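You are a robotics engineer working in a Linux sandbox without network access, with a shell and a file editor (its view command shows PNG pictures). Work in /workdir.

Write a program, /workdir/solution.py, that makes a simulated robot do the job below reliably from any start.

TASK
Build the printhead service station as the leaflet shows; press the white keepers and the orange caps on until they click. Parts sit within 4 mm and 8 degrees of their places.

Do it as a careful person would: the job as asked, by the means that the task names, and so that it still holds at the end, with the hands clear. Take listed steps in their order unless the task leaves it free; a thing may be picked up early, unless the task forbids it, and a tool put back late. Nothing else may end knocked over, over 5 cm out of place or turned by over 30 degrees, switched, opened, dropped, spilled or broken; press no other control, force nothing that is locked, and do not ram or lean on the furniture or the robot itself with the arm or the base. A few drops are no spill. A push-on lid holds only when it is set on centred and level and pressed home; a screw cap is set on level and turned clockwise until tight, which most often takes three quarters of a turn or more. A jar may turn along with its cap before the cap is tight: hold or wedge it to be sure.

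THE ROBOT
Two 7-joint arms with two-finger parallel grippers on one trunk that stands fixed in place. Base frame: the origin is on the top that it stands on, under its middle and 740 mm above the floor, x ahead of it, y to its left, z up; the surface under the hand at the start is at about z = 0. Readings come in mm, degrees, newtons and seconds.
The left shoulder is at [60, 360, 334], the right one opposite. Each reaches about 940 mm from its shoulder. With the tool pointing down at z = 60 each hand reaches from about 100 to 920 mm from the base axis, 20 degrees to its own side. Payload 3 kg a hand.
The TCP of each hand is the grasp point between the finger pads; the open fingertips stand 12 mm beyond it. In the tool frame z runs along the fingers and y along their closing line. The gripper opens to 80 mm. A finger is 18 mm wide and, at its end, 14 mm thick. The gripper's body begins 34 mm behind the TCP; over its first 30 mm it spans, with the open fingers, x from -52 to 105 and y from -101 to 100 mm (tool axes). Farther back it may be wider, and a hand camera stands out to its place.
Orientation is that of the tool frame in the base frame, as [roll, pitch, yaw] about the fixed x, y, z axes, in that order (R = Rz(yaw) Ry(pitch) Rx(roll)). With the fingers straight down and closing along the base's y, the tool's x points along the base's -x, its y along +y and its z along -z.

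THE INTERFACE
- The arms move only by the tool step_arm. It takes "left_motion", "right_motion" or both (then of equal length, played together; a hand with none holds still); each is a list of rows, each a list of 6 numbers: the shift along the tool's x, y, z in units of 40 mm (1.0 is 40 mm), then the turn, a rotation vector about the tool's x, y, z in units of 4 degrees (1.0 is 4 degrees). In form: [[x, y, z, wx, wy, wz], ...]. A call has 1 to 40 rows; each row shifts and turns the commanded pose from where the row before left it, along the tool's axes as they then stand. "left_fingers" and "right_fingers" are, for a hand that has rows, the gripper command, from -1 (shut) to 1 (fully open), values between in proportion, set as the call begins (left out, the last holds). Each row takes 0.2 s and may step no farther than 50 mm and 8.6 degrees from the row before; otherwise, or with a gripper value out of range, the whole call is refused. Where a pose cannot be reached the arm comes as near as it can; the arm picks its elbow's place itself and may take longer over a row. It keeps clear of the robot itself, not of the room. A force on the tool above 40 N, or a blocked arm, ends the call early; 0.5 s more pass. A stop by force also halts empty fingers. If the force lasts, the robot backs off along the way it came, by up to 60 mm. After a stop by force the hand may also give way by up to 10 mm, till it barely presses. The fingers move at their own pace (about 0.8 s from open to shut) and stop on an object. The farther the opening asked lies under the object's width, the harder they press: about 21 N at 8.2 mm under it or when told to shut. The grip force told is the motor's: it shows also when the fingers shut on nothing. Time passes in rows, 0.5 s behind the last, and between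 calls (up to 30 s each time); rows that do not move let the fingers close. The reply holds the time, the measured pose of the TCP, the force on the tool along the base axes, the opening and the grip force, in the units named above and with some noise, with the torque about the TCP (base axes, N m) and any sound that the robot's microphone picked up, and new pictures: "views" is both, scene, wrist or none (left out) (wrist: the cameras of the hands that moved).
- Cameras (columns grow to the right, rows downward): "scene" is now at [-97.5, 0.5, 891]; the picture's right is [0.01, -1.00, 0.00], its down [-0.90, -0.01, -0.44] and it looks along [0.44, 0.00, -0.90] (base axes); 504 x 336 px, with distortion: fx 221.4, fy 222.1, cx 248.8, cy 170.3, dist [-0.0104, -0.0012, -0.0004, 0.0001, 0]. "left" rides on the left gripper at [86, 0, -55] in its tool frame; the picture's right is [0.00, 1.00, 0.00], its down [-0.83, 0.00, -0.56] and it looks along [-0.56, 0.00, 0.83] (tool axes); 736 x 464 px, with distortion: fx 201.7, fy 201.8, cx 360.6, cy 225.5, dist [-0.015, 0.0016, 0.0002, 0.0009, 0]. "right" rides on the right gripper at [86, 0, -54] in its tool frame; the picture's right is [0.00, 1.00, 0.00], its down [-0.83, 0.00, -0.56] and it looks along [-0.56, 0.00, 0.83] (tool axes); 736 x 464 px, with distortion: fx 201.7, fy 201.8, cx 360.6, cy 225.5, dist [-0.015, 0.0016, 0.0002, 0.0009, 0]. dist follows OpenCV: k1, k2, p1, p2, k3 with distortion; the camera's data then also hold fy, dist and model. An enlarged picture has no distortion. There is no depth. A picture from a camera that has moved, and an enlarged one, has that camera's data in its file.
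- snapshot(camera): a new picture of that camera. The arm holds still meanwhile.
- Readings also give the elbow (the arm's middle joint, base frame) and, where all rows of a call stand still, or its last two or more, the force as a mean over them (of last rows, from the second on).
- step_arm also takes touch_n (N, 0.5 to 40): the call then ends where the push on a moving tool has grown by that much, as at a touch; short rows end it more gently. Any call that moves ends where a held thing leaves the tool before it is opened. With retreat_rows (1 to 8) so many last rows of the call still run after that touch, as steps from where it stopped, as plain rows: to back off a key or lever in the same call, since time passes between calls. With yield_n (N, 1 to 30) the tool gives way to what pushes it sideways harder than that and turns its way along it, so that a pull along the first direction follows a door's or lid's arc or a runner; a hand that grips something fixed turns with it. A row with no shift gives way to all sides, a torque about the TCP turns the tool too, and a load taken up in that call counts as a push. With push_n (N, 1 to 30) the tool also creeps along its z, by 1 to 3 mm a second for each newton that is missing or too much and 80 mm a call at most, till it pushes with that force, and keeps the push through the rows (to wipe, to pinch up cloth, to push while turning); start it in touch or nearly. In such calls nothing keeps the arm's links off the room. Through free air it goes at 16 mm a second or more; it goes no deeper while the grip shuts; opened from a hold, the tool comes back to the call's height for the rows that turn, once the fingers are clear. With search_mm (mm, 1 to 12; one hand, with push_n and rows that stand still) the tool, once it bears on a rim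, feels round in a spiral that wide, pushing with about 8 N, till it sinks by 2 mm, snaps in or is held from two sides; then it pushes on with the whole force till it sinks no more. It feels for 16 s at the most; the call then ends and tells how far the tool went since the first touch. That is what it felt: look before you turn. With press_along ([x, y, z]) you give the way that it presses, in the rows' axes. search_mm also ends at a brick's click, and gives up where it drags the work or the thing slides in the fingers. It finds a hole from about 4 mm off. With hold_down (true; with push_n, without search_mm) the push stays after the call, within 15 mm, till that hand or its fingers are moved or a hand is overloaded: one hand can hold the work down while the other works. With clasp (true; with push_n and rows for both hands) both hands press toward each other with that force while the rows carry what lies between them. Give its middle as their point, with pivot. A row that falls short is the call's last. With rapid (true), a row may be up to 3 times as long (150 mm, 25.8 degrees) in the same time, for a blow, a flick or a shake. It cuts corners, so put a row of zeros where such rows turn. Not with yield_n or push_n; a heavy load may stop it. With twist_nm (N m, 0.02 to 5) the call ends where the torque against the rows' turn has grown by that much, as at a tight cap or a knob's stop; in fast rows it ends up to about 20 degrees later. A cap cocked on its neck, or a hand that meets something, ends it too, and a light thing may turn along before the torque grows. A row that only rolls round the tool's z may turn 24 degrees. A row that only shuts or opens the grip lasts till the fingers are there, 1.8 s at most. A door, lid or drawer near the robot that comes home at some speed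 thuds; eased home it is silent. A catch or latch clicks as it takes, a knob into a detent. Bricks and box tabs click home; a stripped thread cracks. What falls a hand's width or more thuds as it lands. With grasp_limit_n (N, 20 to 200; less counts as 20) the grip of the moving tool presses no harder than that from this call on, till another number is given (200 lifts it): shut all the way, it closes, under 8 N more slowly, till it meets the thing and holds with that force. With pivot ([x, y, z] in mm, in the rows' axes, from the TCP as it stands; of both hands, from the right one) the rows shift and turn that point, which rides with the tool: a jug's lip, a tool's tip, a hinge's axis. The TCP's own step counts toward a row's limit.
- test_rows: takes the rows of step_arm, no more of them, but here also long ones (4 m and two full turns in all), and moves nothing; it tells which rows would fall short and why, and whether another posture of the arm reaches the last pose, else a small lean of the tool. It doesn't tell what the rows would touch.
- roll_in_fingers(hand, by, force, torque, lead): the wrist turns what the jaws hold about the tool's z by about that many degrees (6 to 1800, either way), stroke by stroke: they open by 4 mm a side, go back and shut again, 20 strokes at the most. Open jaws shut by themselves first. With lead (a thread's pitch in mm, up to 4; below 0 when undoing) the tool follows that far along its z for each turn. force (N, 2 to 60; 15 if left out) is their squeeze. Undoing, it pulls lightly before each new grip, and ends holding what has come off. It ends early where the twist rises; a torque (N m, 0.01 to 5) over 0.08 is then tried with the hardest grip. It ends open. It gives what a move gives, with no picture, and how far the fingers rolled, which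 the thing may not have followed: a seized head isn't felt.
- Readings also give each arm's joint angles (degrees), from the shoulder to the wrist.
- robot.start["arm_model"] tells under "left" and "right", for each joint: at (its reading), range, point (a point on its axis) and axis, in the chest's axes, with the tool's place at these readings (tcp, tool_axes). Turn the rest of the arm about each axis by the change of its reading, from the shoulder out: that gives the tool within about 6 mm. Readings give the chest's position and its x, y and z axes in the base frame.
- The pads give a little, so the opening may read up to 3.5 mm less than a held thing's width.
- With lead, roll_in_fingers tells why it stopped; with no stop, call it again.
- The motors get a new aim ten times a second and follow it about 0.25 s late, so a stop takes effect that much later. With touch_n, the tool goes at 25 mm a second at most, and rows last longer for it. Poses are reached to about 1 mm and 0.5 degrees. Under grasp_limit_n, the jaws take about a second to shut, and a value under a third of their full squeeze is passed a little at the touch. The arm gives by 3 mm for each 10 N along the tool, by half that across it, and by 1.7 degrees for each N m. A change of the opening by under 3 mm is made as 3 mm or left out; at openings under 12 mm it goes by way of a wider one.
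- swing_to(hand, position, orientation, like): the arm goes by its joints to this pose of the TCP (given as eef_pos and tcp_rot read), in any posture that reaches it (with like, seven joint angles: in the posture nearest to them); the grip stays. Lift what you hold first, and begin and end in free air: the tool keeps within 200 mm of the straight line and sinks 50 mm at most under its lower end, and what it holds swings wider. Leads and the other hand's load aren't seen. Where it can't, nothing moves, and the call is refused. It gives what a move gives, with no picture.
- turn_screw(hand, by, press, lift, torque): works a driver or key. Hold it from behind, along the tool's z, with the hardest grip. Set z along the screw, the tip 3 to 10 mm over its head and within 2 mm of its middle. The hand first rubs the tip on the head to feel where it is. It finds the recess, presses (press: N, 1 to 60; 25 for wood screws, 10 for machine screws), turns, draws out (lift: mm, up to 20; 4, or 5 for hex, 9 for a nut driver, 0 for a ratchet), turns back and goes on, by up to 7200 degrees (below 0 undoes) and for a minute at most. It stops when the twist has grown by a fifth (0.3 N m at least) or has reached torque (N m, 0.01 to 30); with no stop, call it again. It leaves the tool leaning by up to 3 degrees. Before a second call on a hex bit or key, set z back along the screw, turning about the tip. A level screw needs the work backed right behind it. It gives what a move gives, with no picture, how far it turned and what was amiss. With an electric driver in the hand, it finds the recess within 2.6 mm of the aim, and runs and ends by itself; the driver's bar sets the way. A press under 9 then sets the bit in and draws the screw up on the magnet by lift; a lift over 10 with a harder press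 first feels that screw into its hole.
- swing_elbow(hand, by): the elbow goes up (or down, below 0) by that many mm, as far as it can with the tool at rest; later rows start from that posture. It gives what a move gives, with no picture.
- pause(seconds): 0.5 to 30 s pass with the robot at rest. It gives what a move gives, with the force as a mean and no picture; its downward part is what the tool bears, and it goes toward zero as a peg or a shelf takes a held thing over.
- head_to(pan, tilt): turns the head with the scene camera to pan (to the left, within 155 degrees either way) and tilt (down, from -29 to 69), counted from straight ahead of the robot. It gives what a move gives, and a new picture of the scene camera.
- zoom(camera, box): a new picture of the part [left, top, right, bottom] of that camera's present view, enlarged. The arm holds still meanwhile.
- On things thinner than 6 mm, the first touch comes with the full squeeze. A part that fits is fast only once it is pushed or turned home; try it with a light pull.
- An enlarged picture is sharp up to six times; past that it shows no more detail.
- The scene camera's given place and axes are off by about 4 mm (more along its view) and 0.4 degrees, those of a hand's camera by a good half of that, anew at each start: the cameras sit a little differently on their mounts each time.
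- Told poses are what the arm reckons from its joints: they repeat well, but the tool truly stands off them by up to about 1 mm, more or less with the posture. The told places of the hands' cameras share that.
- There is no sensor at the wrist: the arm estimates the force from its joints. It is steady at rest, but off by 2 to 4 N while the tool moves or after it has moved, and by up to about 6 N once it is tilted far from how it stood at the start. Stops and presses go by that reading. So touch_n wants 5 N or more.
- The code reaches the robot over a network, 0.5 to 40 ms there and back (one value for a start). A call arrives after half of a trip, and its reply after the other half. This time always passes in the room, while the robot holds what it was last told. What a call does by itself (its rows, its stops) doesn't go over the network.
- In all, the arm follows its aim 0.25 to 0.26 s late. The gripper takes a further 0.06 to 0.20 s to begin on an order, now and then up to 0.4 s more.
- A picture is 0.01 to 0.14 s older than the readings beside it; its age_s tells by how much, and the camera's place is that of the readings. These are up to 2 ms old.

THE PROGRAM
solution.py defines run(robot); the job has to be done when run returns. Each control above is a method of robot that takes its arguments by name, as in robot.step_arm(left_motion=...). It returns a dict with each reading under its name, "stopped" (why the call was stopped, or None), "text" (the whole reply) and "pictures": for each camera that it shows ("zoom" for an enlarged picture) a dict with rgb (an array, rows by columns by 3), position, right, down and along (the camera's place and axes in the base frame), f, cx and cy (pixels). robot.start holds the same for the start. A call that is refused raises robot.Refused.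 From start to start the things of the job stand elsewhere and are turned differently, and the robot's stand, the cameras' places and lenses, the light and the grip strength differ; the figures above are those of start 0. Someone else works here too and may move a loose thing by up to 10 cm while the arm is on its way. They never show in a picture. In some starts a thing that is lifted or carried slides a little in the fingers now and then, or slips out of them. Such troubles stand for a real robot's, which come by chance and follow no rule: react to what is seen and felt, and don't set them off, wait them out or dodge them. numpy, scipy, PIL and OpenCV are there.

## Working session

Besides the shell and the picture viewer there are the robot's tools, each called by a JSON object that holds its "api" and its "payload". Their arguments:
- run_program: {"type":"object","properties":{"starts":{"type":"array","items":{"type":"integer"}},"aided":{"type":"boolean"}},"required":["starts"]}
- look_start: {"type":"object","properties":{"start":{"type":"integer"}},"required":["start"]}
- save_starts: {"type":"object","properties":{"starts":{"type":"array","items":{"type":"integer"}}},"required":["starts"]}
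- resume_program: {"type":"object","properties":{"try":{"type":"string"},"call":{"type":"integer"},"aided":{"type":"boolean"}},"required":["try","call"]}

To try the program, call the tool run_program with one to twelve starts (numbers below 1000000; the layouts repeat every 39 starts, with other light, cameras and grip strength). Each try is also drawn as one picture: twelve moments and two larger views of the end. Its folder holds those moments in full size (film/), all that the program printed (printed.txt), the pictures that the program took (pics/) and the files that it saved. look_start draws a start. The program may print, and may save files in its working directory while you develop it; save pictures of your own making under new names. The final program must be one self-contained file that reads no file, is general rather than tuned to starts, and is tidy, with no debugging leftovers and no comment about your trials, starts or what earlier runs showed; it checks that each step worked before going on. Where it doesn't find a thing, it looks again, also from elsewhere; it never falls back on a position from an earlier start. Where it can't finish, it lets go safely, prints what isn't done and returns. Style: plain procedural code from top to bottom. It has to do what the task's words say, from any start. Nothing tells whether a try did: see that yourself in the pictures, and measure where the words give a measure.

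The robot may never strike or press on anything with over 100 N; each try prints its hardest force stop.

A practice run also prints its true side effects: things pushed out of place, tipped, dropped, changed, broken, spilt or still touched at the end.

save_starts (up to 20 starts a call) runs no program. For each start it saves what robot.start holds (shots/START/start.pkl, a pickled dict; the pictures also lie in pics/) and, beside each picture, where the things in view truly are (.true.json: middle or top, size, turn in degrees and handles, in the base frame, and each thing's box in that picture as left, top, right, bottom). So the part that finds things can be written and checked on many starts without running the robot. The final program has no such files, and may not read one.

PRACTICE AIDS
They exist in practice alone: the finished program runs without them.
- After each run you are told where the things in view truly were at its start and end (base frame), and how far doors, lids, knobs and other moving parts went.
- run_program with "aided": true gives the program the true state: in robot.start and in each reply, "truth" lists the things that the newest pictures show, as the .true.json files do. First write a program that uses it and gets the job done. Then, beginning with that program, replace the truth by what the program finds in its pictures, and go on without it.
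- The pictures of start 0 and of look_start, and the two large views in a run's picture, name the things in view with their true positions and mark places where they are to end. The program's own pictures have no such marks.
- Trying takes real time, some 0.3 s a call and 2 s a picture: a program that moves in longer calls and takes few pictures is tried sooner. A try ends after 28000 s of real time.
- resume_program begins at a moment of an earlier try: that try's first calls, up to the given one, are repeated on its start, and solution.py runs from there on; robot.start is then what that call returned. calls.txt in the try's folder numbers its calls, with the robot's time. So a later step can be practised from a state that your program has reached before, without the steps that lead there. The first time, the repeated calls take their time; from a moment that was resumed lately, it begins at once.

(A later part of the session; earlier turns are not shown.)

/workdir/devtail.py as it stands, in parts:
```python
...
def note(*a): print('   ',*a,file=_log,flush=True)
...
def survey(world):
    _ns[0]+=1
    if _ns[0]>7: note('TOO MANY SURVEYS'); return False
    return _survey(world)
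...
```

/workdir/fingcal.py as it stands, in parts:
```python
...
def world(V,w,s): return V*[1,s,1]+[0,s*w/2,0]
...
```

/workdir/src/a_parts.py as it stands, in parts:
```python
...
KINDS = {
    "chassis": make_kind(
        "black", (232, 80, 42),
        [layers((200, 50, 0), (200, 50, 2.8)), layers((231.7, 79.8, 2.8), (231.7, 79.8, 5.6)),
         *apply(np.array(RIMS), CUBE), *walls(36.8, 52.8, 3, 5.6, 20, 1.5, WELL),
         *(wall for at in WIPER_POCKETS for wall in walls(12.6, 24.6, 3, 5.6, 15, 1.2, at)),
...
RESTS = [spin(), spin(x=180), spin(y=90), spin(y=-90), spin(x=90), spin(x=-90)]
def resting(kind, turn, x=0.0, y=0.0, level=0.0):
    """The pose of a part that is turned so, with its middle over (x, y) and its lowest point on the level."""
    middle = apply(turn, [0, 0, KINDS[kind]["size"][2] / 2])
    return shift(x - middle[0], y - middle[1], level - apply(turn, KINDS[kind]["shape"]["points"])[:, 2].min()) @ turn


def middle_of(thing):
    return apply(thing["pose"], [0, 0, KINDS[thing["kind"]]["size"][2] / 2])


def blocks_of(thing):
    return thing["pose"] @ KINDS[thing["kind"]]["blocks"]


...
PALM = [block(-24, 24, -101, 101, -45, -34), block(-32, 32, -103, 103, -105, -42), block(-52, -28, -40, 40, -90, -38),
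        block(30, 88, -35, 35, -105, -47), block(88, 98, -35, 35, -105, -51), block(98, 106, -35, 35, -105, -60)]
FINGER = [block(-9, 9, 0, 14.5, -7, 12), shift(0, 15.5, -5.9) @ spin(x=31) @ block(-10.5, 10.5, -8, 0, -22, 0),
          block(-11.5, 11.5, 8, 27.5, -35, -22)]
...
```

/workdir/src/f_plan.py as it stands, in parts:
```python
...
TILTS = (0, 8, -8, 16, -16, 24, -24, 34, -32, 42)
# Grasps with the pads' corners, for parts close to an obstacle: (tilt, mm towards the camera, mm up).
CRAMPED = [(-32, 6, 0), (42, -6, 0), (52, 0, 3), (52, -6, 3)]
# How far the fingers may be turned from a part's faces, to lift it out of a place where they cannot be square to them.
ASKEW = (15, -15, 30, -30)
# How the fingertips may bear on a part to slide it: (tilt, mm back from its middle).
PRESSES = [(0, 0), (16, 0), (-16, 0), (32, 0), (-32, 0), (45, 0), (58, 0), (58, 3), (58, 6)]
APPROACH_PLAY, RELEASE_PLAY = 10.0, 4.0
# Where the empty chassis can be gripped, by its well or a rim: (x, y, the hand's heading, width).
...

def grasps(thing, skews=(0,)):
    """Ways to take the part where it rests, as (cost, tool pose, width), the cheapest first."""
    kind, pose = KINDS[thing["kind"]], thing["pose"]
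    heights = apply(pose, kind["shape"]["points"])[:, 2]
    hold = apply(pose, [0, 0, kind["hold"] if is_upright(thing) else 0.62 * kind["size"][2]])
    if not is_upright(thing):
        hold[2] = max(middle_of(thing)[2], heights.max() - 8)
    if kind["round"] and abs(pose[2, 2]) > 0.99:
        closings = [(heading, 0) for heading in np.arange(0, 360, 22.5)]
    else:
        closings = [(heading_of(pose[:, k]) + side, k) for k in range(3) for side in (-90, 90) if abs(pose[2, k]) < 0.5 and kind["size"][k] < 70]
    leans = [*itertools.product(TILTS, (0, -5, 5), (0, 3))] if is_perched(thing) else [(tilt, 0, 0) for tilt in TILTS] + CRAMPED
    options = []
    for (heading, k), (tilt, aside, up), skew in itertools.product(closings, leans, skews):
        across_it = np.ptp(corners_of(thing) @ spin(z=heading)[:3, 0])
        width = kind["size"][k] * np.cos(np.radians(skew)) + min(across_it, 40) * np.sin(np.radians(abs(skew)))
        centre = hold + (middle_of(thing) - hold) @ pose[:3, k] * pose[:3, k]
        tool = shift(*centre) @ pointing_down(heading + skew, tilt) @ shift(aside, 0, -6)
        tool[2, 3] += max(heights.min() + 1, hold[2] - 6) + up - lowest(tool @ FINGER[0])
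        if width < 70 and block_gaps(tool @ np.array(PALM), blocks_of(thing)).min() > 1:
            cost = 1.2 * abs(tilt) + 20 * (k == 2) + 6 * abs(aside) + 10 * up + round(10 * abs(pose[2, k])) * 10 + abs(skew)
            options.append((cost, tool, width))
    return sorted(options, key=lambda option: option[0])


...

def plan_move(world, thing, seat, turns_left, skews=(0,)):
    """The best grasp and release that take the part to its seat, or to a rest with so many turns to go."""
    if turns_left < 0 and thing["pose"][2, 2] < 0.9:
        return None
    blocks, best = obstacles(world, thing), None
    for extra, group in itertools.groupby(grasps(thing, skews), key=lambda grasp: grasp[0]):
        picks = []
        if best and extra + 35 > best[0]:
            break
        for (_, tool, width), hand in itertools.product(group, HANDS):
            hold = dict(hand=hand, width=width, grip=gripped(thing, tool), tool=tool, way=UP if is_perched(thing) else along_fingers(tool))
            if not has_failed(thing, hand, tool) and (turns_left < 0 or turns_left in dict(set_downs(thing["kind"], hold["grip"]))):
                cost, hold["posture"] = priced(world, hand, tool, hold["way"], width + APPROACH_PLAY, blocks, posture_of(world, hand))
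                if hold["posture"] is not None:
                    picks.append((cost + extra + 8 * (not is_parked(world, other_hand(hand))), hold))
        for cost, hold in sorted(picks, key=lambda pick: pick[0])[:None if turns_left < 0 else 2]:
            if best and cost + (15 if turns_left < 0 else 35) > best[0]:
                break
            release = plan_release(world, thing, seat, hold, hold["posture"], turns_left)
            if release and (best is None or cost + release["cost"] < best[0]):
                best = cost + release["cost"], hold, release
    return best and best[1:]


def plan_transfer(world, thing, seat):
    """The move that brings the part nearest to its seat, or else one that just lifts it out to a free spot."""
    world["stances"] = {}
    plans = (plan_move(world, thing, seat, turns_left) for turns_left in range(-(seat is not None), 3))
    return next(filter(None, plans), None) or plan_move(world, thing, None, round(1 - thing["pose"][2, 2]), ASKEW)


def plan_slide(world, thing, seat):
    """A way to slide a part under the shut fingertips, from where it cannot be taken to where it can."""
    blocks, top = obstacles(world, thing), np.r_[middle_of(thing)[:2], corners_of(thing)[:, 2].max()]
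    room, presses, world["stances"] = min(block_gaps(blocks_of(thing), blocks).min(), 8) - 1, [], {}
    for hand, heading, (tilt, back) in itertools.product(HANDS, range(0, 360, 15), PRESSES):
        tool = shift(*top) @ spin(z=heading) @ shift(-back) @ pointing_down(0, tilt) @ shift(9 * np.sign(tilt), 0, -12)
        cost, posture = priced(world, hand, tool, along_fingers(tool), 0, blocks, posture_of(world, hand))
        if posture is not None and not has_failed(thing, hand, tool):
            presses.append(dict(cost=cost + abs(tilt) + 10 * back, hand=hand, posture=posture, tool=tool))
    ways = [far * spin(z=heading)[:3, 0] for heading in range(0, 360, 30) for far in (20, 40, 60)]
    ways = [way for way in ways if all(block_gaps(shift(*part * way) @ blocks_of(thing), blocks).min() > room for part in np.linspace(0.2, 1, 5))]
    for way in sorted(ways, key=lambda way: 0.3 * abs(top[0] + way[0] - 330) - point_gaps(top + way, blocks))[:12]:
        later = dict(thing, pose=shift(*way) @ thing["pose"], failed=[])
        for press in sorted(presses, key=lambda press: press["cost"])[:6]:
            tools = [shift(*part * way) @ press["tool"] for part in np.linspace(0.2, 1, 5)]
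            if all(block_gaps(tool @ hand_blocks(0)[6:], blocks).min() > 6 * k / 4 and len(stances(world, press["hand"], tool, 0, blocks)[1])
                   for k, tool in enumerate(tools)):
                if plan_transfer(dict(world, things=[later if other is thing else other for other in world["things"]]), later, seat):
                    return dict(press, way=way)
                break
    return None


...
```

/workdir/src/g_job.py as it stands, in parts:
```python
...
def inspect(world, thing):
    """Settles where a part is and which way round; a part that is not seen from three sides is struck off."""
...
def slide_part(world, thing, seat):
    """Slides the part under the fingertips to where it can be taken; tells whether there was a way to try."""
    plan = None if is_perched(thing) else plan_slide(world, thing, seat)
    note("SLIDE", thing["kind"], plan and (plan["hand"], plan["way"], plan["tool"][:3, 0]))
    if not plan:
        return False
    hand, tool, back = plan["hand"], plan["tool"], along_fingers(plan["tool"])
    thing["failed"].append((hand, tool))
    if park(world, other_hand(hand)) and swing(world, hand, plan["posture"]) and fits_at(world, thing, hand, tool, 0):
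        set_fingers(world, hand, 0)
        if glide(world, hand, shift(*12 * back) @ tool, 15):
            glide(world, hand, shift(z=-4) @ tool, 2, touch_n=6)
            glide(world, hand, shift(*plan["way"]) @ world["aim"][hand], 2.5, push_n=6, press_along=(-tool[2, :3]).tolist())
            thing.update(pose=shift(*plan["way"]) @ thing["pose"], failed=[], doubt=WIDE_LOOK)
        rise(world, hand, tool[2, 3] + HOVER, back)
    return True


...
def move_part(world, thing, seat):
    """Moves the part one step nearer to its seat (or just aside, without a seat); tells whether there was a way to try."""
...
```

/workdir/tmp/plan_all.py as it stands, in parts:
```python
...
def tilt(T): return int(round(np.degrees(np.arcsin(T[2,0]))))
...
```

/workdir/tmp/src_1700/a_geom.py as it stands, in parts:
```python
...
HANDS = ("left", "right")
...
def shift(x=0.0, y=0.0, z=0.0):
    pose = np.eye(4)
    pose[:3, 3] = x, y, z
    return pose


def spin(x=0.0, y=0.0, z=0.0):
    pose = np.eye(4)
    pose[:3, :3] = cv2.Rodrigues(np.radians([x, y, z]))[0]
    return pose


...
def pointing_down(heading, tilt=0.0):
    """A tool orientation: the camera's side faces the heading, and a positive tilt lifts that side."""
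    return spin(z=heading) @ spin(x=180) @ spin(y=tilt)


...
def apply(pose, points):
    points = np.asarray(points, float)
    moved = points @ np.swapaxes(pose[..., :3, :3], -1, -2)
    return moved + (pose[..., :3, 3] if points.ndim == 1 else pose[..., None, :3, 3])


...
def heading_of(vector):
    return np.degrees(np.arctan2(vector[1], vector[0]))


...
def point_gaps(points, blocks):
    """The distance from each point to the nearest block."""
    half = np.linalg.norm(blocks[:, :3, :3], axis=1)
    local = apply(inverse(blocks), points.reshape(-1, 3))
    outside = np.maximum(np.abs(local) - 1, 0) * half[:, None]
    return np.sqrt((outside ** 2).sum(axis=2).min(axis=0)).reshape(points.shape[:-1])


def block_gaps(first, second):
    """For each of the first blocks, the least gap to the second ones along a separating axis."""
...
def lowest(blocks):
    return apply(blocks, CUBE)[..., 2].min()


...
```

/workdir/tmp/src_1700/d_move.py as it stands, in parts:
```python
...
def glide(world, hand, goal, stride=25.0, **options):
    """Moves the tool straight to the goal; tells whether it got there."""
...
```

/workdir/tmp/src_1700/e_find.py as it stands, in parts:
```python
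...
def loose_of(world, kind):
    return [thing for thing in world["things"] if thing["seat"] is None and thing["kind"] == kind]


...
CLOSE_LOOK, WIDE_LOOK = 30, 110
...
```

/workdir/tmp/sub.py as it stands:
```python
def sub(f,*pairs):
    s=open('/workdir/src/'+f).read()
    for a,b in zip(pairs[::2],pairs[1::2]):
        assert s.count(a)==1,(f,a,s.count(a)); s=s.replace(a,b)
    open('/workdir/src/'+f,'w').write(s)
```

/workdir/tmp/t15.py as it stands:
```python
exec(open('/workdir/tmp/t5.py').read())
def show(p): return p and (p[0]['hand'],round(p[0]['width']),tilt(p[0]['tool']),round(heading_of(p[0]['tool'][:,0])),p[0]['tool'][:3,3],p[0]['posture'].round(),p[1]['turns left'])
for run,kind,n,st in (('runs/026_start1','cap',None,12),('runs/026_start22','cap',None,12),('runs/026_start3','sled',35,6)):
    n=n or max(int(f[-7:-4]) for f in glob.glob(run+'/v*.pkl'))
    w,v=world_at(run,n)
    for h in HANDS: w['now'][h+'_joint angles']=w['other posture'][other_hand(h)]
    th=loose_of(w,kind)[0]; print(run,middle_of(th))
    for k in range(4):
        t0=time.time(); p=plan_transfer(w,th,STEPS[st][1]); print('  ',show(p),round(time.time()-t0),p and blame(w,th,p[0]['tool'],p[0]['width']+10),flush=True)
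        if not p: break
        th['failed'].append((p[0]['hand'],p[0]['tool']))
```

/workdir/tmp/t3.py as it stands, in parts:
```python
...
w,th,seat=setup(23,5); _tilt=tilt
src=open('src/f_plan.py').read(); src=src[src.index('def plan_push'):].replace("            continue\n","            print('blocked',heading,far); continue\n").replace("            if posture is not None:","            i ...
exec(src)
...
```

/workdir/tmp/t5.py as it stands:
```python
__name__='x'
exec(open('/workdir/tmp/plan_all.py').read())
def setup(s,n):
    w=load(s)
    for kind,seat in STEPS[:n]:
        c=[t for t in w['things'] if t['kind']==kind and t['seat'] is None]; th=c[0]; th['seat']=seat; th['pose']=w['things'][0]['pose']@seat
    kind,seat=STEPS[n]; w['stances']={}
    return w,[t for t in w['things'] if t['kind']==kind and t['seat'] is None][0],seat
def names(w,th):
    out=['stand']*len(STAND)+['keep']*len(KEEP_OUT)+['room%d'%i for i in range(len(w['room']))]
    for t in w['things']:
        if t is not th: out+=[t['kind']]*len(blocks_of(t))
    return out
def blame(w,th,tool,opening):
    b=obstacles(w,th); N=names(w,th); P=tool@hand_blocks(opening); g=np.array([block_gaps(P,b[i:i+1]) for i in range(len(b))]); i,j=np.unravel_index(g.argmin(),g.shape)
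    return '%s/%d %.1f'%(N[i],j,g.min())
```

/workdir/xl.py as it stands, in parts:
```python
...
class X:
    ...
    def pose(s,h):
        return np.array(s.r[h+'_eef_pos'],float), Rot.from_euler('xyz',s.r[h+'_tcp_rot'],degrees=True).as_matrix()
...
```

```bash
cd /workdir; python3 - <<'E'
exec(open('tmp/sub.py').read())
sub('f_plan.py','''CRAMPED = [(-32, 6, 0), (42, -6, 0), (52, 0, 3), (52, -6, 3)]''','''CRAMPED = [(-32, 6, 0), (42, -6, 0), (52, 0, 0), (52, -6, 0), (55, -6, 0), (55, -10, 0), (55, -14, 0)]
PAD = np.array([(x, 0, z) for x in range(-8, 9, 2) for z in range(-5, 12, 2)])''',
'''        tool[2, 3] += max(heights.min() + 1, hold[2] - 6) + up - lowest(tool @ FINGER[0])
        if width < 70 and block_gaps(tool @ np.array(PALM), blocks_of(thing)).min() > 1:
            cost = 1.2 * abs(tilt) + 20 * (k == 2) + 6 * abs(aside) + 10 * up + round(10 * abs(pose[2, k])) * 10 + abs(skew)
''','''        tool[2, 3] += max(max(heights.min() + 1, hold[2] - 6) + up - lowest(tool @ FINGER[0]), 0.8 - lowest(tool @ PALM))
        covered = (point_gaps(apply(tool, PAD), blocks_of(thing)) < 0.1).sum()
        if width < 70 and covered >= 5 and block_gaps(tool @ PALM, blocks_of(thing)).min() > 1:
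            cost = 1.2 * abs(tilt) + 30 * (tilt > 50) + 20 * (k == 2) + 6 * abs(aside) + 10 * up + round(10 * abs(pose[2, k])) * 10 + abs(skew)
''')
sub('g_job.py','''            glide(world, hand, shift(*plan["way"]) @ world["aim"][hand], 2.5, push_n=6, press_along=(-tool[2, :3]).tolist())
''','''            glide(world, hand, shift(z=-2) @ world["aim"][hand])
            glide(world, hand, shift(*plan["way"]) @ world["aim"][hand], 2.5)
''')
E
cat > tmp/t17.py <<'E'
exec(open('/workdir/tmp/t5.py').read())
for kind in KINDS:
    if kind=='chassis': continue
    for r in RESTS[::2]+RESTS[1:2]:
        th=dict(kind=kind,pose=resting(kind,r,300,0),failed=[])
        g=grasps(th); d={}
        for c,t,wd in g:
            if abs(heading_of(t[:,0]))<100 and heading_of(t[:,0])>-1 and round(heading_of(t[:,0]))%90==0: d.setdefault(round(heading_of(t[:,0])),[]).append((tilt(t),int((point_gaps(apply(t, PAD), blocks_of(th)) < 0.1).sum())))
        print(kind,r[2,:3].round(),{k:' '.join('%d:%d'%x for x in v if x[0] in (0,-32,42,52,55)) for k,v in d.items()})
E
python3 tmp/t17.py; timeout 500 python3 tmp/t15.py
```

```text
pad [0. 0. 1.] {90: '0:54 -32:37 42:34 -32:37 42:34 52:35 52:35 55:36 55:36 55:36', 0: '0:54 -32:37 42:34 -32:37 42:34 52:35 52:35 55:36 55:35 55:32'}
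pad [-1.  0.  0.] {0: '0:63 -32:49 42:49 -32:39 42:48 52:49 52:49 55:49 55:46 55:42', 90: '0:63 -32:50 42:49 -32:50 42:49 52:49 52:49 55:49 55:49 55:49'}
pad [0. 1. 0.] {90: '0:63 -32:50 42:47 -32:50 42:37 52:45 52:38 55:38 55:32 55:26', 0: '0:63 -32:50 42:49 -32:50 42:49 52:49 52:49 55:49 55:47 55:43'}
pad [ 0.  0. -1.] {90: '0:63 -32:50 42:49 -32:50 42:49 52:49 52:49 55:49 55:49 55:49', 0: '0:63 -32:50 42:49 -32:50 42:49 52:49 52:49 55:49 55:47 55:43'}
hood [0. 0. 1.] {90: '0:81 -32:65 42:64 -32:65 42:64 52:64 52:64 55:64 55:64 55:64', 0: '0:81 -32:65 42:64 -32:65 42:64 52:64 52:64 55:64 55:64 55:64'}
hood [-1.  0.  0.] {0: '0:63 -32:50 42:50 -32:45 42:50 52:49 52:49 55:50 55:50 55:49', 90: '0:63 -32:50 42:50 -32:50 42:50 52:49 52:49 55:50 55:50 55:50'}
hood [0. 1. 0.] {90: '0:63 -32:50 42:49 -32:50 42:44 52:48 52:43 55:43 55:39 55:33', 0: '0:63 -32:50 42:50 -32:50 42:50 52:49 52:49 55:50 55:50 55:50'}
hood [ 0.  0. -1.] {90: '0:63 -32:50 42:49 -32:50 42:49 52:49 52:49 55:49 55:49 55:49', 0: '0:63 -32:50 42:49 -32:50 42:49 52:49 52:49 55:49 55:49 55:49'}
spring [0. 0. 1.] {0: '0:35 -32:22 42:21 -32:13 42:12 52:21 52:13 55:15 55:9', 90: '0:35 -32:22 42:21 -32:13 42:12 52:21 52:13 55:15 55:9'}
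spring [-1.  0.  0.] {0: '0:48 -32:30 42:30 -32:19 42:29 52:17 52:16 55:6 55:6 55:6', 90: '0:42 -32:24 42:23 -32:15 42:15 52:15 52:9 55:5'}
spring [0. 1. 0.] {90: '0:48 -32:31 42:27 -32:30 42:19 52:16 52:11 55:6', 0: '0:42 -32:24 42:23 -32:15 42:15 52:15 52:9 55:5'}
spring [ 0.  0. -1.] {0: '0:49 -32:35 42:32 -32:23 42:24 52:33 52:25 55:22 55:14 55:8', 90: '0:49 -32:35 42:32 -32:23 42:24 52:33 52:25 55:22 55:14 55:8'}
wiper [0. 0. 1.] {90: '0:72 -32:60 42:58 -32:47 42:48 52:58 52:49 55:50 55:43 55:35', 0: '0:26 -32:19 42:16 -32:13 42:12 52:19 52:15 55:16 55:11 55:5'}
wiper [-1.  0.  0.] {0: '0:34 -32:21 42:23 -32:15 42:30 52:15 52:17 55:6 55:6 55:6', 90: '0:54 -32:33 42:31 -32:29 42:27 52:17 52:16 55:6 55:6 55:6'}
wiper [0. 1. 0.] {90: '0:63 -32:48 42:46 -32:49 42:38 52:43 52:39 55:38 55:33 55:27', 0: '0:49 -32:35 42:32 -32:23 42:24 52:33 52:25 55:26 55:18 55:11'}
wiper [ 0.  0. -1.] {90: '0:63 -32:50 42:48 -32:42 42:40 52:47 52:41 55:40 55:35 55:29', 0: '0:49 -32:35 42:32 -32:23 42:24 52:33 52:25 55:26 55:18 55:11'}
sled [0. 0. 1.] {0: '0:45 -32:29 42:26 -32:29 42:26 52:13 52:13'}
sled [-1.  0.  0.] {0: '0:21 -32:12 42:16 -32:5 42:17 52:17 52:17 55:17 55:16 55:12', 90: '0:63 -32:48 42:45 -32:35 42:36 52:44 52:35 55:35 55:29 55:22'}
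sled [0. 1. 0.] {0: '0:63 -32:50 42:49 -32:50 42:49 52:49 52:49 55:49 55:49 55:49'}
sled [ 0.  0. -1.] {0: '0:45 -32:29 42:26 -32:29 42:26 52:13'}
keeper [0. 0. 1.] {0: '0:28 -32:17 42:14 -32:9 42:9 52:15 52:11 55:8 55:6', 90: '0:28 -32:17 42:14 -32:9 42:9 52:15 52:11 55:8 55:6'}
keeper [-1.  0.  0.] {0: '0:49 -32:33 42:35 -32:18 42:29 52:24 52:20 55:10 55:8 55:5', 90: '0:49 -32:35 42:34 -32:23 42:25 52:22 52:17 55:8 55:6'}
keeper [0. 1. 0.] {90: '0:49 -32:35 42:32 -32:28 42:18 52:20 52:13 55:6', 0: '0:49 -32:35 42:34 -32:23 42:25 52:22 52:17 55:8 55:6'}
keeper [ 0.  0. -1.] {0: '0:49 -32:35 42:34 -32:23 42:25 52:22 52:17 55:8 55:6', 90: '0:49 -32:35 42:34 -32:23 42:25 52:22 52:17 55:8 55:6'}
cap [0. 0. 1.] {90: '0:54 -32:33 42:31 -32:32 42:30 52:32 52:30 55:29 55:26 55:23', 0: '0:42 -32:25 42:25 -32:16 42:15 52:26 52:18 55:18 55:12 55:6'}
cap [-1.  0.  0.] {0: '0:48 -32:34 42:34 -32:20 42:30 52:22 52:19 55:8 55:8 55:6', 90: '0:54 -32:39 42:36 -32:37 42:34 52:22 52:21 55:8 55:8 55:8'}
cap [0. 1. 0.] {90: '0:56 -32:45 42:40 -32:40 42:28 52:38 52:27 55:27 55:21 55:13', 0: '0:49 -32:36 42:36 -32:24 42:25 52:35 52:27 55:27 55:20 55:12'}
cap [ 0.  0. -1.] {90: '0:63 -32:50 42:49 -32:47 42:45 52:49 52:44 55:29 55:26 55:23', 0: '0:49 -32:36 42:36 -32:24 42:25 52:35 52:27 55:18 55:12 55:6'}
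runs/026_start1 [104.22 -68.59   6.5 ]
   ('right', 18, -24, -92, array([104.13, -71.02,  15.62]), array([ -33.,   27.,   81.,  171., -142.,   17.,   97.]), 1) 4 stand/7 6.8
   ('left', 33, -8, -32, array([102.77, -68.95,  14.14]), array([  2.,  52.,  72., 140., -64.,  50., -89.]), 1) 4 hood/6 4.7
   ('left', 25, -8, -77, array([104.41, -69.4 ,  14.14]), array([   3.,   60.,   75.,  137.,  -70.,   64., -128.]), 1) 4 hood/5 3.9
   ('left', 25, -16, -77, array([104.59, -70.2 ,  15.02]), array([  12.,   51.,   69.,  131.,  -54.,   63., -137.]), 1) 5 hood/5 3.9
runs/026_start22 [ 164.85 -385.55    6.5 ]
   ('right', 28, 55, 161, array([ 172.86, -388.37,   21.6 ]), array([-21.,  12.,   3., 153.,   1.,  70.,   1.]), 1) 3 keep/10 1.5
   ('right', 32, 55, 176, array([ 173.43, -385.65,   21.6 ]), array([ -0.,  12.,  -6., 153.,  -1.,  70.,  -2.]), 1) 6 keep/10 0.4
   None 5 None
runs/026_start3 [ 151.53 -201.44    5.5 ]
   ('left', 51, 24, -178, array([ 153.97, -201.35,   15.62]), array([ 36.,  37.,  38., 117.,   1.,  40.,  70.]), 0) 3 keep/7 1.3
   ('left', 51, -24, 2, array([ 153.97, -201.35,   15.62]), array([  26.,   43.,   47.,  117.,  -12.,   41., -101.]), 0) 2 keep/7 1.3
   ('left', 51, 34, -178, array([ 154.88, -201.31,   15.98]), array([ 40.,  38.,  30., 112.,  18.,  49.,  55.]), 0) 3 keep/7 10.7
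   ('right', 51, 34, -178, array([ 154.88, -201.31,   15.98]), array([ 19.,  -4.,  20., 170.,  29.,  46.,  10.]), 0) 3 keep/7 10.7
```

```bash
cd /workdir; python3 - <<'E'
exec(open('tmp/sub.py').read())
sub('f_plan.py','''# Grasps with the pads' corners, for parts close to an obstacle: (tilt, mm towards the camera, mm up).
CRAMPED = [(-32, 6, 0), (42, -6, 0), (52, 0, 0), (52, -6, 0), (55, -6, 0), (55, -10, 0), (55, -14, 0)]
PAD = np.array([(x, 0, z) for x in range(-8, 9, 2) for z in range(-5, 12, 2)])
# How far the fingers may be turned from a part's faces, to lift it out of a place where they cannot be square to them.
ASKEW = (15, -15, 30, -30)
''','''# Grasps for parts close to an obstacle: (tilt, mm towards the camera, mm up).
CRAMPED = [(-32, 6, 0), (42, -6, 0), (52, 0, 3), (52, -6, 3)]
# Makeshift grasps, just to lift a part out of a tight place: with the pads' corners, or turned so far from its faces.
CORNERS, SKEWS = [(55, -6, 3), (55, -10, 3), (55, -14, 3)], (0, 15, -15, 30, -30)
PAD = np.array([(x, 0, z) for x in range(-8, 9, 2) for z in range(-5, 12, 2)])
''',
'def grasps(thing, skews=(0,)):','def grasps(thing, makeshift=False):',
'itertools.product(closings, leans, skews):','itertools.product(closings, leans + CORNERS * makeshift, SKEWS if makeshift else [0]):',
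'cost = 1.2 * abs(tilt) + 30 * (tilt > 50) + 20','cost = 1.2 * abs(tilt) + 20',
'def plan_move(world, thing, seat, turns_left, skews=(0,)):','def plan_move(world, thing, seat, turns_left, makeshift=False):',
'grasps(thing, skews), key','grasps(thing, makeshift), key',
'''round(1 - thing["pose"][2, 2]), ASKEW)''','''round(1 - thing["pose"][2, 2]), makeshift=True)''')
E
timeout 500 python3 tmp/t15.py
cat > tmp/exp_slide.py <<'E'

import os
_S=int(os.getcwd().split('start')[-1]) if 'start' in os.getcwd() else -1
JOBS={22:[('cap',(165,-386),'grasp')],23:[('cap',(154,-428),'slide')],61:[('cap',(165,-386),'slide')],62:[('cap',(154,-428),'grasp')]}
def follow_leaflet(world):
    survey(world)
    for kind,at,how in JOBS[_S]:
        th=min(loose_of(world,kind),key=lambda t:np.linalg.norm(middle_of(t)[:2]-at)); inspect(world,th); note('EXP',kind,how,middle_of(th),heading_of(th['pose'][:,1]))
        if how=='slide': slide_part(world,th,None)
        else: move_part(world,th,None)
        note('EXP expected',middle_of(th),heading_of(th['pose'][:,1]),th['pose'][2,2]); th['doubt']=WIDE_LOOK; inspect(world,th); note('EXP found',middle_of(th),heading_of(th['pose'][:,1]),th['pose'][2,2])
E
./build.sh devtail.py tmp/exp_slide.py
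```

```text
runs/026_start1 [104.22 -68.59   6.5 ]
   ('right', 18, -24, -92, array([104.13, -71.02,  15.62]), array([ -33.,   27.,   81.,  171., -142.,   17.,   97.]), 1) 3 stand/7 6.8
   ('left', 33, -8, -32, array([102.77, -68.95,  14.14]), array([  2.,  52.,  72., 140., -64.,  50., -89.]), 1) 3 hood/6 4.7
   ('left', 25, -8, -77, array([104.41, -69.4 ,  14.14]), array([   3.,   60.,   75.,  137.,  -70.,   64., -128.]), 1) 4 hood/5 3.9
   ('left', 25, -16, -77, array([104.59, -70.2 ,  15.02]), array([  12.,   51.,   69.,  131.,  -54.,   63., -137.]), 1) 5 hood/5 3.9
runs/026_start22 [ 164.85 -385.55    6.5 ]
   ('right', 28, 55, 161, array([ 172.86, -388.37,   21.6 ]), array([-21.,  12.,   3., 153.,   1.,  70.,   1.]), 1) 5 keep/10 1.5
   ('right', 32, 55, 176, array([ 173.43, -385.65,   21.6 ]), array([ -0.,  12.,  -6., 153.,  -1.,  70.,  -2.]), 1) 6 keep/10 0.4
   None 5 None
runs/026_start3 [ 151.53 -201.44    5.5 ]
   ('left', 51, 24, -178, array([ 153.97, -201.35,   15.62]), array([ 36.,  37.,  38., 117.,   1.,  40.,  70.]), 0) 3 keep/7 1.3
   ('left', 51, -24, 2, array([ 153.97, -201.35,   15.62]), array([  26.,   43.,   47.,  117.,  -12.,   41., -101.]), 0) 3 keep/7 1.3
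   ('left', 51, 34, -178, array([ 154.88, -201.31,   15.98]), array([ 40.,  38.,  30., 112.,  18.,  49.,  55.]), 0) 4 keep/7 10.7
   ('right', 51, 34, -178, array([ 154.88, -201.31,   15.98]), array([ 19.,  -4.,  20., 170.,  29.,  46.,  10.]), 0) 4 keep/7 10.7
```

{"api": "run_program", "payload": {"starts": [22,23,61,62], "aided": true}}

```text
start 22: the program ran to its end; ended at 91 s after 44 calls; force stops 0; side effects: none; picture: runs/033_start22/film.png
truly, at the start (base frame, mm): station chassis middle [272.0, -164.0, 21.0], turned 114.0 degrees; waste ink pad middle [217.0, 296.0, 14.0], turned -24.0 degrees; spittoon hood middle [147.0, 23.0, 17.0], turned 169.0 degrees; nozzle wiper middle [409.0, -88.0, 16.0], turned 146.0 degrees; nozzle wiper middle [228.0, 66.0, 16.0], turned -83.0 degrees; sled spring middle [265.0, 112.0, 10.0], turned 82.0 degrees; sled spring middle [254.0, 241.0, 10.0], turned 21.0 degrees; cap sled middle [395.0, 1.0, 6.0], turned -1.0 degrees; post keeper middle [293.0, -432.0, 7.0], turned -116.0 degrees; post keeper middle [460.0, -371.0, 7.0], turned -4.0 degrees; nozzle cap middle [278.0, -340.0, 7.0], turned -31.0 degrees; nozzle cap middle [360.0, -337.0, 7.0], turned -121.0 degrees; nozzle cap middle [463.0, -233.0, 7.0], turned 17.0 degrees; leaflet middle [610.0, -125.0, 133.0], turned -90.0 degrees; pack of surface wipes middle [601.0, 295.0, 27.0], turned -83.0 degrees
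truly, at the end (base frame, mm): station chassis middle [272.0, -164.0, 21.0], turned 114.0 degrees; waste ink pad middle [217.0, 296.0, 14.0], turned -24.0 degrees; spittoon hood middle [147.0, 23.0, 17.0], turned 169.0 degrees; nozzle wiper middle [409.0, -88.0, 16.0], turned 146.0 degrees; nozzle wiper middle [228.0, 66.0, 16.0], turned -83.0 degrees; sled spring middle [265.0, 112.0, 10.0], turned 82.0 degrees; sled spring middle [254.0, 241.0, 10.0], turned 21.0 degrees; cap sled middle [395.0, 1.0, 6.0], turned -1.0 degrees; post keeper middle [293.0, -432.0, 7.0], turned -116.0 degrees; post keeper middle [460.0, -371.0, 7.0], turned -4.0 degrees; nozzle cap middle [278.0, -340.0, 7.0], turned -31.0 degrees; nozzle cap middle [360.0, -337.0, 7.0], turned -121.0 degrees; nozzle cap middle [463.0, -233.0, 7.0], turned 17.0 degrees; nozzle cap middle [381.0, 119.0, 7.0], turned -30.0 degrees; mug middle [601.0, 685.0, 48.0], turned -125.0 degrees; pack of surface wipes middle [601.0, 295.0, 27.0], turned -83.0 degrees
Not done: these parts are not in place: pad, hood, spring, spring, wiper, wiper, sled, keeper, keeper, cap, cap, cap, cap

start 23: the program ran to its end; ended at 87 s after 37 calls; force stops 0; side effects: none; picture: runs/033_start23/film.png
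truly, at the start (base frame, mm): station chassis middle [253.0, -275.0, 21.0], turned -21.0 degrees; waste ink pad middle [321.0, 58.0, 14.0], turned -23.0 degrees; spittoon hood middle [112.0, -17.0, 17.0], turned 71.0 degrees; nozzle wiper middle [330.0, 172.0, 16.0], turned 122.0 degrees; nozzle wiper middle [528.0, 200.0, 16.0], turned 126.0 degrees; sled spring middle [449.0, 229.0, 10.0], turned 114.0 degrees; sled spring middle [242.0, -87.0, 10.0], turned 128.0 degrees; cap sled middle [390.0, -86.0, 6.0], turned -1.0 degrees; post keeper middle [427.0, -301.0, 7.0], turned -140.0 degrees; post keeper middle [276.0, -143.0, 7.0], turned 160.0 degrees; nozzle cap middle [406.0, -454.0, 7.0], turned 106.0 degrees; nozzle cap middle [212.0, -32.0, 7.0], turned 73.0 degrees; nozzle cap middle [265.0, -386.0, 7.0], turned -74.0 degrees; leaflet middle [581.0, -84.0, 133.0], turned -93.0 degrees
truly, at the end (base frame, mm): station chassis middle [253.0, -275.0, 21.0], turned -21.0 degrees; waste ink pad middle [321.0, 58.0, 14.0], turned -23.0 degrees; spittoon hood middle [112.0, -17.0, 17.0], turned 71.0 degrees; nozzle wiper middle [330.0, 172.0, 16.0], turned 122.0 degrees; nozzle wiper middle [528.0, 200.0, 16.0], turned 126.0 degrees; sled spring middle [449.0, 229.0, 10.0], turned 114.0 degrees; sled spring middle [242.0, -87.0, 10.0], turned 128.0 degrees; cap sled middle [390.0, -86.0, 6.0], turned -1.0 degrees; post keeper middle [427.0, -301.0, 7.0], turned -140.0 degrees; post keeper middle [276.0, -143.0, 7.0], turned 160.0 degrees; nozzle cap middle [406.0, -454.0, 7.0], turned 106.0 degrees; nozzle cap middle [112.0, -491.0, 7.0], turned 156.0 degrees; nozzle cap middle [212.0, -32.0, 7.0], turned 73.0 degrees; nozzle cap middle [265.0, -386.0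, 7.0], turned -74.0 degrees; pack of surface wipes middle [601.0, 345.0, 27.0], turned -83.0 degrees; mug middle [601.0, 735.0, 48.0], turned -125.0 degrees
Not done: these parts are not in place: pad, hood, spring, spring, wiper, wiper, sled, keeper, keeper, cap, cap, cap, cap

start 61: the program ran to its end; ended at 88 s after 37 calls; force stops 0; side effects: none; picture: runs/033_start61/film.png
truly, at the start (base frame, mm): station chassis middle [272.0, -164.0, 21.0], turned 114.0 degrees; waste ink pad middle [217.0, 296.0, 14.0], turned -24.0 degrees; spittoon hood middle [147.0, 23.0, 17.0], turned 169.0 degrees; nozzle wiper middle [409.0, -88.0, 16.0], turned 146.0 degrees; nozzle wiper middle [228.0, 66.0, 16.0], turned -83.0 degrees; sled spring middle [265.0, 112.0, 10.0], turned 82.0 degrees; sled spring middle [254.0, 241.0, 10.0], turned 21.0 degrees; cap sled middle [395.0, 1.0, 6.0], turned -1.0 degrees; post keeper middle [293.0, -432.0, 7.0], turned -116.0 degrees; post keeper middle [460.0, -371.0, 7.0], turned -4.0 degrees; nozzle cap middle [278.0, -340.0, 7.0], turned -31.0 degrees; nozzle cap middle [360.0, -337.0, 7.0], turned -121.0 degrees; nozzle cap middle [463.0, -233.0, 7.0], turned 17.0 degrees; nozzle cap middle [165.0, -386.0, 7.0], turned -19.0 degrees; leaflet middle [610.0, -125.0, 133.0], turned -90.0 degrees; pack of surface wipes middle [601.0, 295.0, 27.0], turned -83.0 degrees
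truly, at the end (base frame, mm): station chassis middle [272.0, -164.0, 21.0], turned 114.0 degrees; waste ink pad middle [217.0, 296.0, 14.0], turned -24.0 degrees; spittoon hood middle [147.0, 23.0, 17.0], turned 169.0 degrees; nozzle wiper middle [409.0, -88.0, 16.0], turned 146.0 degrees; nozzle wiper middle [228.0, 66.0, 16.0], turned -83.0 degrees; sled spring middle [265.0, 112.0, 10.0], turned 82.0 degrees; sled spring middle [254.0, 241.0, 10.0], turned 21.0 degrees; cap sled middle [395.0, 1.0, 6.0], turned -1.0 degrees; post keeper middle [293.0, -432.0, 7.0], turned -116.0 degrees; post keeper middle [460.0, -371.0, 7.0], turned -4.0 degrees; nozzle cap middle [278.0, -340.0, 7.0], turned -31.0 degrees; nozzle cap middle [360.0, -337.0, 7.0], turned -121.0 degrees; nozzle cap middle [463.0, -233.0, 7.0], turned 17.0 degrees; nozzle cap middle [166.0, -383.0, 7.0], turned -19.0 degrees; pack of surface wipes middle [601.0, 295.0, 27.0], turned -83.0 degrees
Not done: these parts are not in place: pad, hood, spring, spring, wiper, wiper, sled, keeper, keeper, cap, cap, cap, cap

start 62: the program ran to its end; ended at 99 s after 46 calls; force stops 0; side effects: none; picture: runs/033_start62/film.png
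truly, at the start (base frame, mm): station chassis middle [253.0, -275.0, 21.0], turned -21.0 degrees; waste ink pad middle [321.0, 58.0, 14.0], turned -23.0 degrees; spittoon hood middle [112.0, -17.0, 17.0], turned 71.0 degrees; nozzle wiper middle [330.0, 172.0, 16.0], turned 122.0 degrees; nozzle wiper middle [528.0, 200.0, 16.0], turned 126.0 degrees; sled spring middle [449.0, 229.0, 10.0], turned 114.0 degrees; sled spring middle [242.0, -87.0, 10.0], turned 128.0 degrees; cap sled middle [390.0, -86.0, 6.0], turned -1.0 degrees; post keeper middle [426.0, -301.0, 7.0], turned -140.0 degrees; post keeper middle [276.0, -143.0, 7.0], turned 160.0 degrees; nozzle cap middle [406.0, -454.0, 7.0], turned 106.0 degrees; nozzle cap middle [212.0, -32.0, 7.0], turned 73.0 degrees; nozzle cap middle [265.0, -386.0, 7.0], turned -74.0 degrees; leaflet middle [581.0, -85.0, 133.0], turned -93.0 degrees; pack of surface wipes middle [601.0, 345.0, 27.0], turned -83.0 degrees
truly, at the end (base frame, mm): station chassis middle [253.0, -275.0, 21.0], turned -21.0 degrees; waste ink pad middle [321.0, 58.0, 14.0], turned -23.0 degrees; spittoon hood middle [112.0, -17.0, 17.0], turned 71.0 degrees; nozzle wiper middle [330.0, 172.0, 16.0], turned 122.0 degrees; nozzle wiper middle [528.0, 200.0, 16.0], turned 126.0 degrees; sled spring middle [449.0, 229.0, 10.0], turned 114.0 degrees; sled spring middle [242.0, -87.0, 10.0], turned 128.0 degrees; cap sled middle [390.0, -86.0, 6.0], turned -1.0 degrees; post keeper middle [426.0, -301.0, 7.0], turned -140.0 degrees; post keeper middle [276.0, -143.0, 7.0], turned 160.0 degrees; nozzle cap middle [406.0, -454.0, 7.0], turned 106.0 degrees; nozzle cap middle [201.0, 101.0, 9.0], turned 60.0 degrees; nozzle cap middle [212.0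, -32.0, 7.0], turned 73.0 degrees; nozzle cap middle [265.0, -386.0, 7.0], turned -74.0 degrees; pack of surface wipes middle [601.0, 345.0, 27.0], turned -83.0 degrees
Not done: these parts are not in place: pad, hood, spring, spring, wiper, wiper, sled, keeper, keeper, cap, cap, cap, cap
```

```bash
cd /workdir; for s in 22 23 61 62; do echo == $s; grep -A40 "EXP cap" runs/033_start$s/log.txt | grep -v "seen \|view" | cut -c1-150; done
```

```text
== 22
    EXP cap grasp [ 164.64 -385.44    6.5 ] -109.4225517116645
    PLAN cap ('right', 1, 28)
  126   57.0 swing r  [259.5, -419.4, 86.5] F [3.6, 1.2, 2.3] w 80.0 [-20  12   2 153   1  70   1]
  128   58.5 step_ r {'right_fingers': -0.050000000000000044} [259.9, -419.3, 86.4] F [3.1, 0.9, 2.2] w 37.8 
  132   60.4 step_ r  [226.4, -407.2, 61.6] F [2.8, -0.7, 3.2] w 37.8 
  135   63.6 step_ r {'touch_n': 7} [173.1, -388.2, 21.7] F [3.6, -0.6, 3.5] w 37.8 
  137   65.2 step_ r {'right_fingers': -1.0} [173.0, -388.2, 21.6] F [3.4, -0.8, 3.5] w 25.6 
    took [ 0.23  0.11 -0.    0.05 -0.02 -0.13] 28.0 25.6
  140   67.3 step_ r  [260.1, -419.5, 87.2] F [0.6, -1.2, 0.9] w 25.6 
  143   69.1 swing r  [366.7, -242.0, 117.6] F [2.6, -1.7, 2.0] w 25.6 [ -5  14  13 140  23  73  40]
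  146   70.7 swing r  [435.0, 88.6, 89.9] F [2.4, -0.4, 2.1] w 25.6 [ 24  37  18 108  34  58  46]
  147   71.6 step_ r  [419.3, 97.4, 70.3] F [2.0, -0.1, 3.4] w 25.6 
  151   74.3 step_ r {'touch_n': 6} [388.4, 114.9, 30.6] F [2.2, -0.8, 3.8] w 25.6 
  154   76.0 step_ r {'touch_n': 6} [384.4, 117.4, 25.0] F [2.0, -1.0, 4.4] w 25.6 
  155   77.4 step_ r {'right_fingers': -0.050000000000000044} [384.4, 117.4, 25.0] F [2.6, -0.7, 3.7] w 37.6 
  157   79.1 step_ r  [434.4, 88.2, 90.3] F [1.4, -0.4, 0.7] w 37.6 
    EXP expected [380.07 119.93   6.5 ] -120.07532941023312 -2.2602923789971068e-17
  168   86.0 swing r  [321.0, 120.1, 104.8] F [3.0, 0.5, 1.8] w 37.6 [ 44  26  14 119  14  48  46]
  170   87.5 step_ r {'right_fingers': 1.0} [319.9, 120.1, 104.7] F [2.7, 0.4, 2.3] w 80.0 
    EXP found [381.16 119.02   6.5 ] -119.75408824109331 -3.630770320035897e-21
  176   90.9 swing r  [429.4, -520.0, 330.3] F [1.8, 1.5, 1.9] w 80.0 [-19 -25  -4 145  -2  61  -2]
    END
== 23
    EXP cap slide [ 154.39 -427.96    6.5 ] -138.71896121332853
    SLIDE cap ('right', array([ 51.96, -30.  ,   0.  ]), array([-0.46,  0.26,  0.85]))
  133   62.2 swing r  [249.3, -482.5, 92.0] F [-3.3, 0.7, 1.8] w 80.1 [-25  15  -6 148   0  75  -2]
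  135   64.0 step_ r {'right_fingers': -1.0} [249.1, -482.7, 92.0] F [-3.2, 0.9, 1.5] w 0.0 
  137   66.0 step_ r  [175.5, -440.7, 39.2] F [-1.8, -1.5, 1.5] w 0.0 
  139   69.1 step_ r {'touch_n': 6} [159.4, -430.9, 22.1] F [-2.0, 1.0, 0.6] w 0.0 
  141   69.8 step_ r  [159.5, -430.8, 20.4] F [-1.2, 1.3, 1.9] w 0.0 
  145   75.4 step_ r  [211.0, -460.6, 20.1] F [-4.5, -0.1, 0.4] w 0.0 
  148   77.7 step_ r  [309.4, -517.4, 91.0] F [-3.6, 0.1, 0.6] w 0.0 
    EXP expected [ 206.35 -457.96    6.5 ] -138.71896121332853 2.993001577473558e-19
  154   82.0 swing r  [319.1, -523.4, 96.6] F [-2.3, -1.0, -2.0] w 0.0 [-24   7  -7 150   0  57  -2]
  155   83.7 step_ r {'right_fingers': 1.0} [318.6, -523.1, 96.5] F [-1.8, -1.6, -2.7] w 80.1 
    EXP found [ 112.95 -492.      6.5 ] 64.1700050258782 -1.5822158734668005e-21
  161   86.7 swing r  [429.7, -520.0, 330.7] F [-0.3, -0.9, -1.5] w 80.1 [-20 -25  -3 145  -2  60  -2]
    END
== 61
    EXP cap slide [ 164.33 -385.48    6.5 ] -109.33508325972882
    SLIDE cap ('right', array([34.64, 20.  ,  0.  ]), array([-0.46,  0.26,  0.85]))
  140   65.2 swing r  [261.0, -441.3, 91.5] F [-0.3, -0.1, -0.1] w 80.0 [-23  14  -2 149   5  75   1]
  143   67.0 step_ r {'right_fingers': -1.0} [261.5, -441.2, 91.7] F [0.2, -0.2, -0.4] w 0.0 
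  144   68.9 step_ r  [188.1, -399.3, 38.7] F [1.4, 1.8, -1.9] w 0.0 
  147   71.9 step_ r {'touch_n': 6} [174.7, -391.8, 27.2] F [2.0, 1.2, -0.2] w 0.0  stopped in row 12 (right hand): the force on the tool changed by a
  148   72.6 step_ r  [175.5, -392.0, 26.8] F [0.8, 1.2, 12.1] w 0.0 
  152   76.5 step_ r  [209.8, -372.3, 24.0] F [-0.4, 1.0, -1.9] w 0.0 
  154   78.8 step_ r  [302.0, -426.1, 91.3] F [-1.1, 0.8, -2.5] w 0.0 
    EXP expected [ 198.98 -365.48    6.5 ] -109.33508325972882 1.2146316442442454e-19
  160   83.2 swing r  [329.0, -365.0, 96.3] F [-0.3, 0.3, -1.5] w 0.0 [-28   3  27 156  -3  55   1]
  162   84.9 step_ r {'right_fingers': 1.0} [329.1, -365.0, 96.3] F [-0.1, 0.1, -1.4] w 80.0 
    EXP found [ 165.13 -382.51    6.5 ] -109.85902757116786 -1.5391549260177964e-20
  169   88.3 swing r  [430.1, -520.0, 330.8] F [0.8, 0.7, -0.5] w 80.0 [-20 -25  -4 145  -2  61  -2]
    END
== 62
    EXP cap grasp [ 153.75 -427.55    6.5 ] -138.9559160356482
    PLAN cap ('right', 0, 28)
  129   59.1 swing r  [215.3, -498.9, 83.4] F [-1.8, -1.1, 0.9] w 80.0 [-42  10  -3 155   4  67   1]
  131   60.6 step_ r {'right_fingers': -0.050000000000000044} [215.3, -498.9, 83.3] F [-1.8, -1.1, 0.8] w 37.8 
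  136   62.6 step_ r  [194.4, -474.3, 59.2] F [0.0, -2.3, -1.4] w 37.8 
  138   65.7 step_ r {'touch_n': 7} [160.8, -435.4, 18.7] F [-0.2, -0.3, 1.3] w 37.8 
  140   67.3 step_ r {'right_fingers': -1.0} [160.8, -435.4, 18.6] F [-0.2, -0.3, 1.3] w 26.0 
    took [-0.17  0.07  0.12  0.19  0.09  0.18] 28.0 26.0
  143   69.4 step_ r  [215.4, -498.3, 83.4] F [-2.5, -1.0, 1.2] w 26.0 
  148   71.9 swing r  [330.6, -205.9, 138.4] F [-2.0, -3.5, 0.4] w 26.0 [  8  21  24 130 -10  92 -43]
  154   75.3 swing r  [225.8, 144.3, 86.4] F [-0.8, -1.6, -0.3] w 26.0 [  33   45   42  103  -21   76 -154]
  156   76.0 step_ r  [219.1, 133.4, 66.6] F [-1.7, -2.0, -0.8] w 26.0 
  161   78.5 step_ r {'touch_n': 6} [206.7, 112.3, 27.6] F [-2.0, -2.0, -2.0] w 26.0 
  164   80.0 step_ r {'touch_n': 6} [205.6, 109.7, 20.7] F [-1.1, -2.8, -0.1] w 26.0 
  166   81.4 step_ r {'right_fingers': -0.050000000000000044} [205.4, 109.3, 20.8] F [-0.5, -2.3, -0.4] w 38.1 
  167   83.1 step_ r  [225.7, 144.0, 87.0] F [-0.9, -3.0, -0.6] w 38.1 
    EXP expected [200.14 100.15   9.  ] 150.1573569879497 1.0
  177   89.5 swing r  [289.5, 105.6, 146.8] F [-0.2, -1.7, -1.2] w 38.1 [  55   16    8  127    5   47 -137]
  179   90.6 swing r  [234.7, 120.2, 126.8] F [-0.1, -1.3, -0.8] w 38.1 [  70   14    0  135    0   31 -140]
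  181   92.3 step_ r {'right_fingers': 1.0} [234.8, 120.2, 126.7] F [-0.2, -1.3, -0.9] w 79.7 
    EXP found [201.57 100.84   9.  ] 150.16443715506682 0.9999999999999999
  189   96.2 swing r  [533.5, -260.4, 286.9] F [-0.6, 0.1, -1.0] w 79.7 [ 10 -10   2 138  -1  48 -58]
  191   99.0 swing r  [429.8, -520.1, 330.3] F [-0.2, -1.0, -1.5] w 79.7 [-18 -25  -5 145  -2  60  -2]
    END
```

```bash
cd /workdir; python3 - <<'E'
exec(open('tmp/sub.py').read())
sub('f_plan.py','''# How the fingertips may bear on a part to slide it: (tilt, mm back from its middle).
PRESSES = [(0, 0), (16, 0), (-16, 0), (32, 0), (-32, 0), (45, 0), (58, 0), (58, 3), (58, 6)]
''','',
'''    for hand, heading, (tilt, back) in itertools.product(HANDS, range(0, 360, 15), PRESSES):
        tool = shift(*top) @ spin(z=heading) @ shift(-back) @ pointing_down(0, tilt) @ shift(9 * np.sign(tilt), 0, -12)
''','''    for hand, heading, tilt in itertools.product(HANDS, range(0, 360, 15), TILTS[:5]):
        tool = shift(*top) @ pointing_down(heading, tilt) @ shift(9 * np.sign(tilt), 0, -12)
''','cost=cost + abs(tilt) + 10 * back,','cost=cost + 3 * abs(tilt),')
sub('g_job.py','''            glide(world, hand, shift(z=-2) @ world["aim"][hand])
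            glide(world, hand, shift(*plan["way"]) @ world["aim"][hand], 2.5)
''','''            glide(world, hand, shift(*plan["way"]) @ world["aim"][hand], 2.5, push_n=6, press_along=(-tool[2, :3]).tolist())
''')
E
./build.sh devtail.py; cp -r src tmp/src_1800
```

```text
(no output)
```

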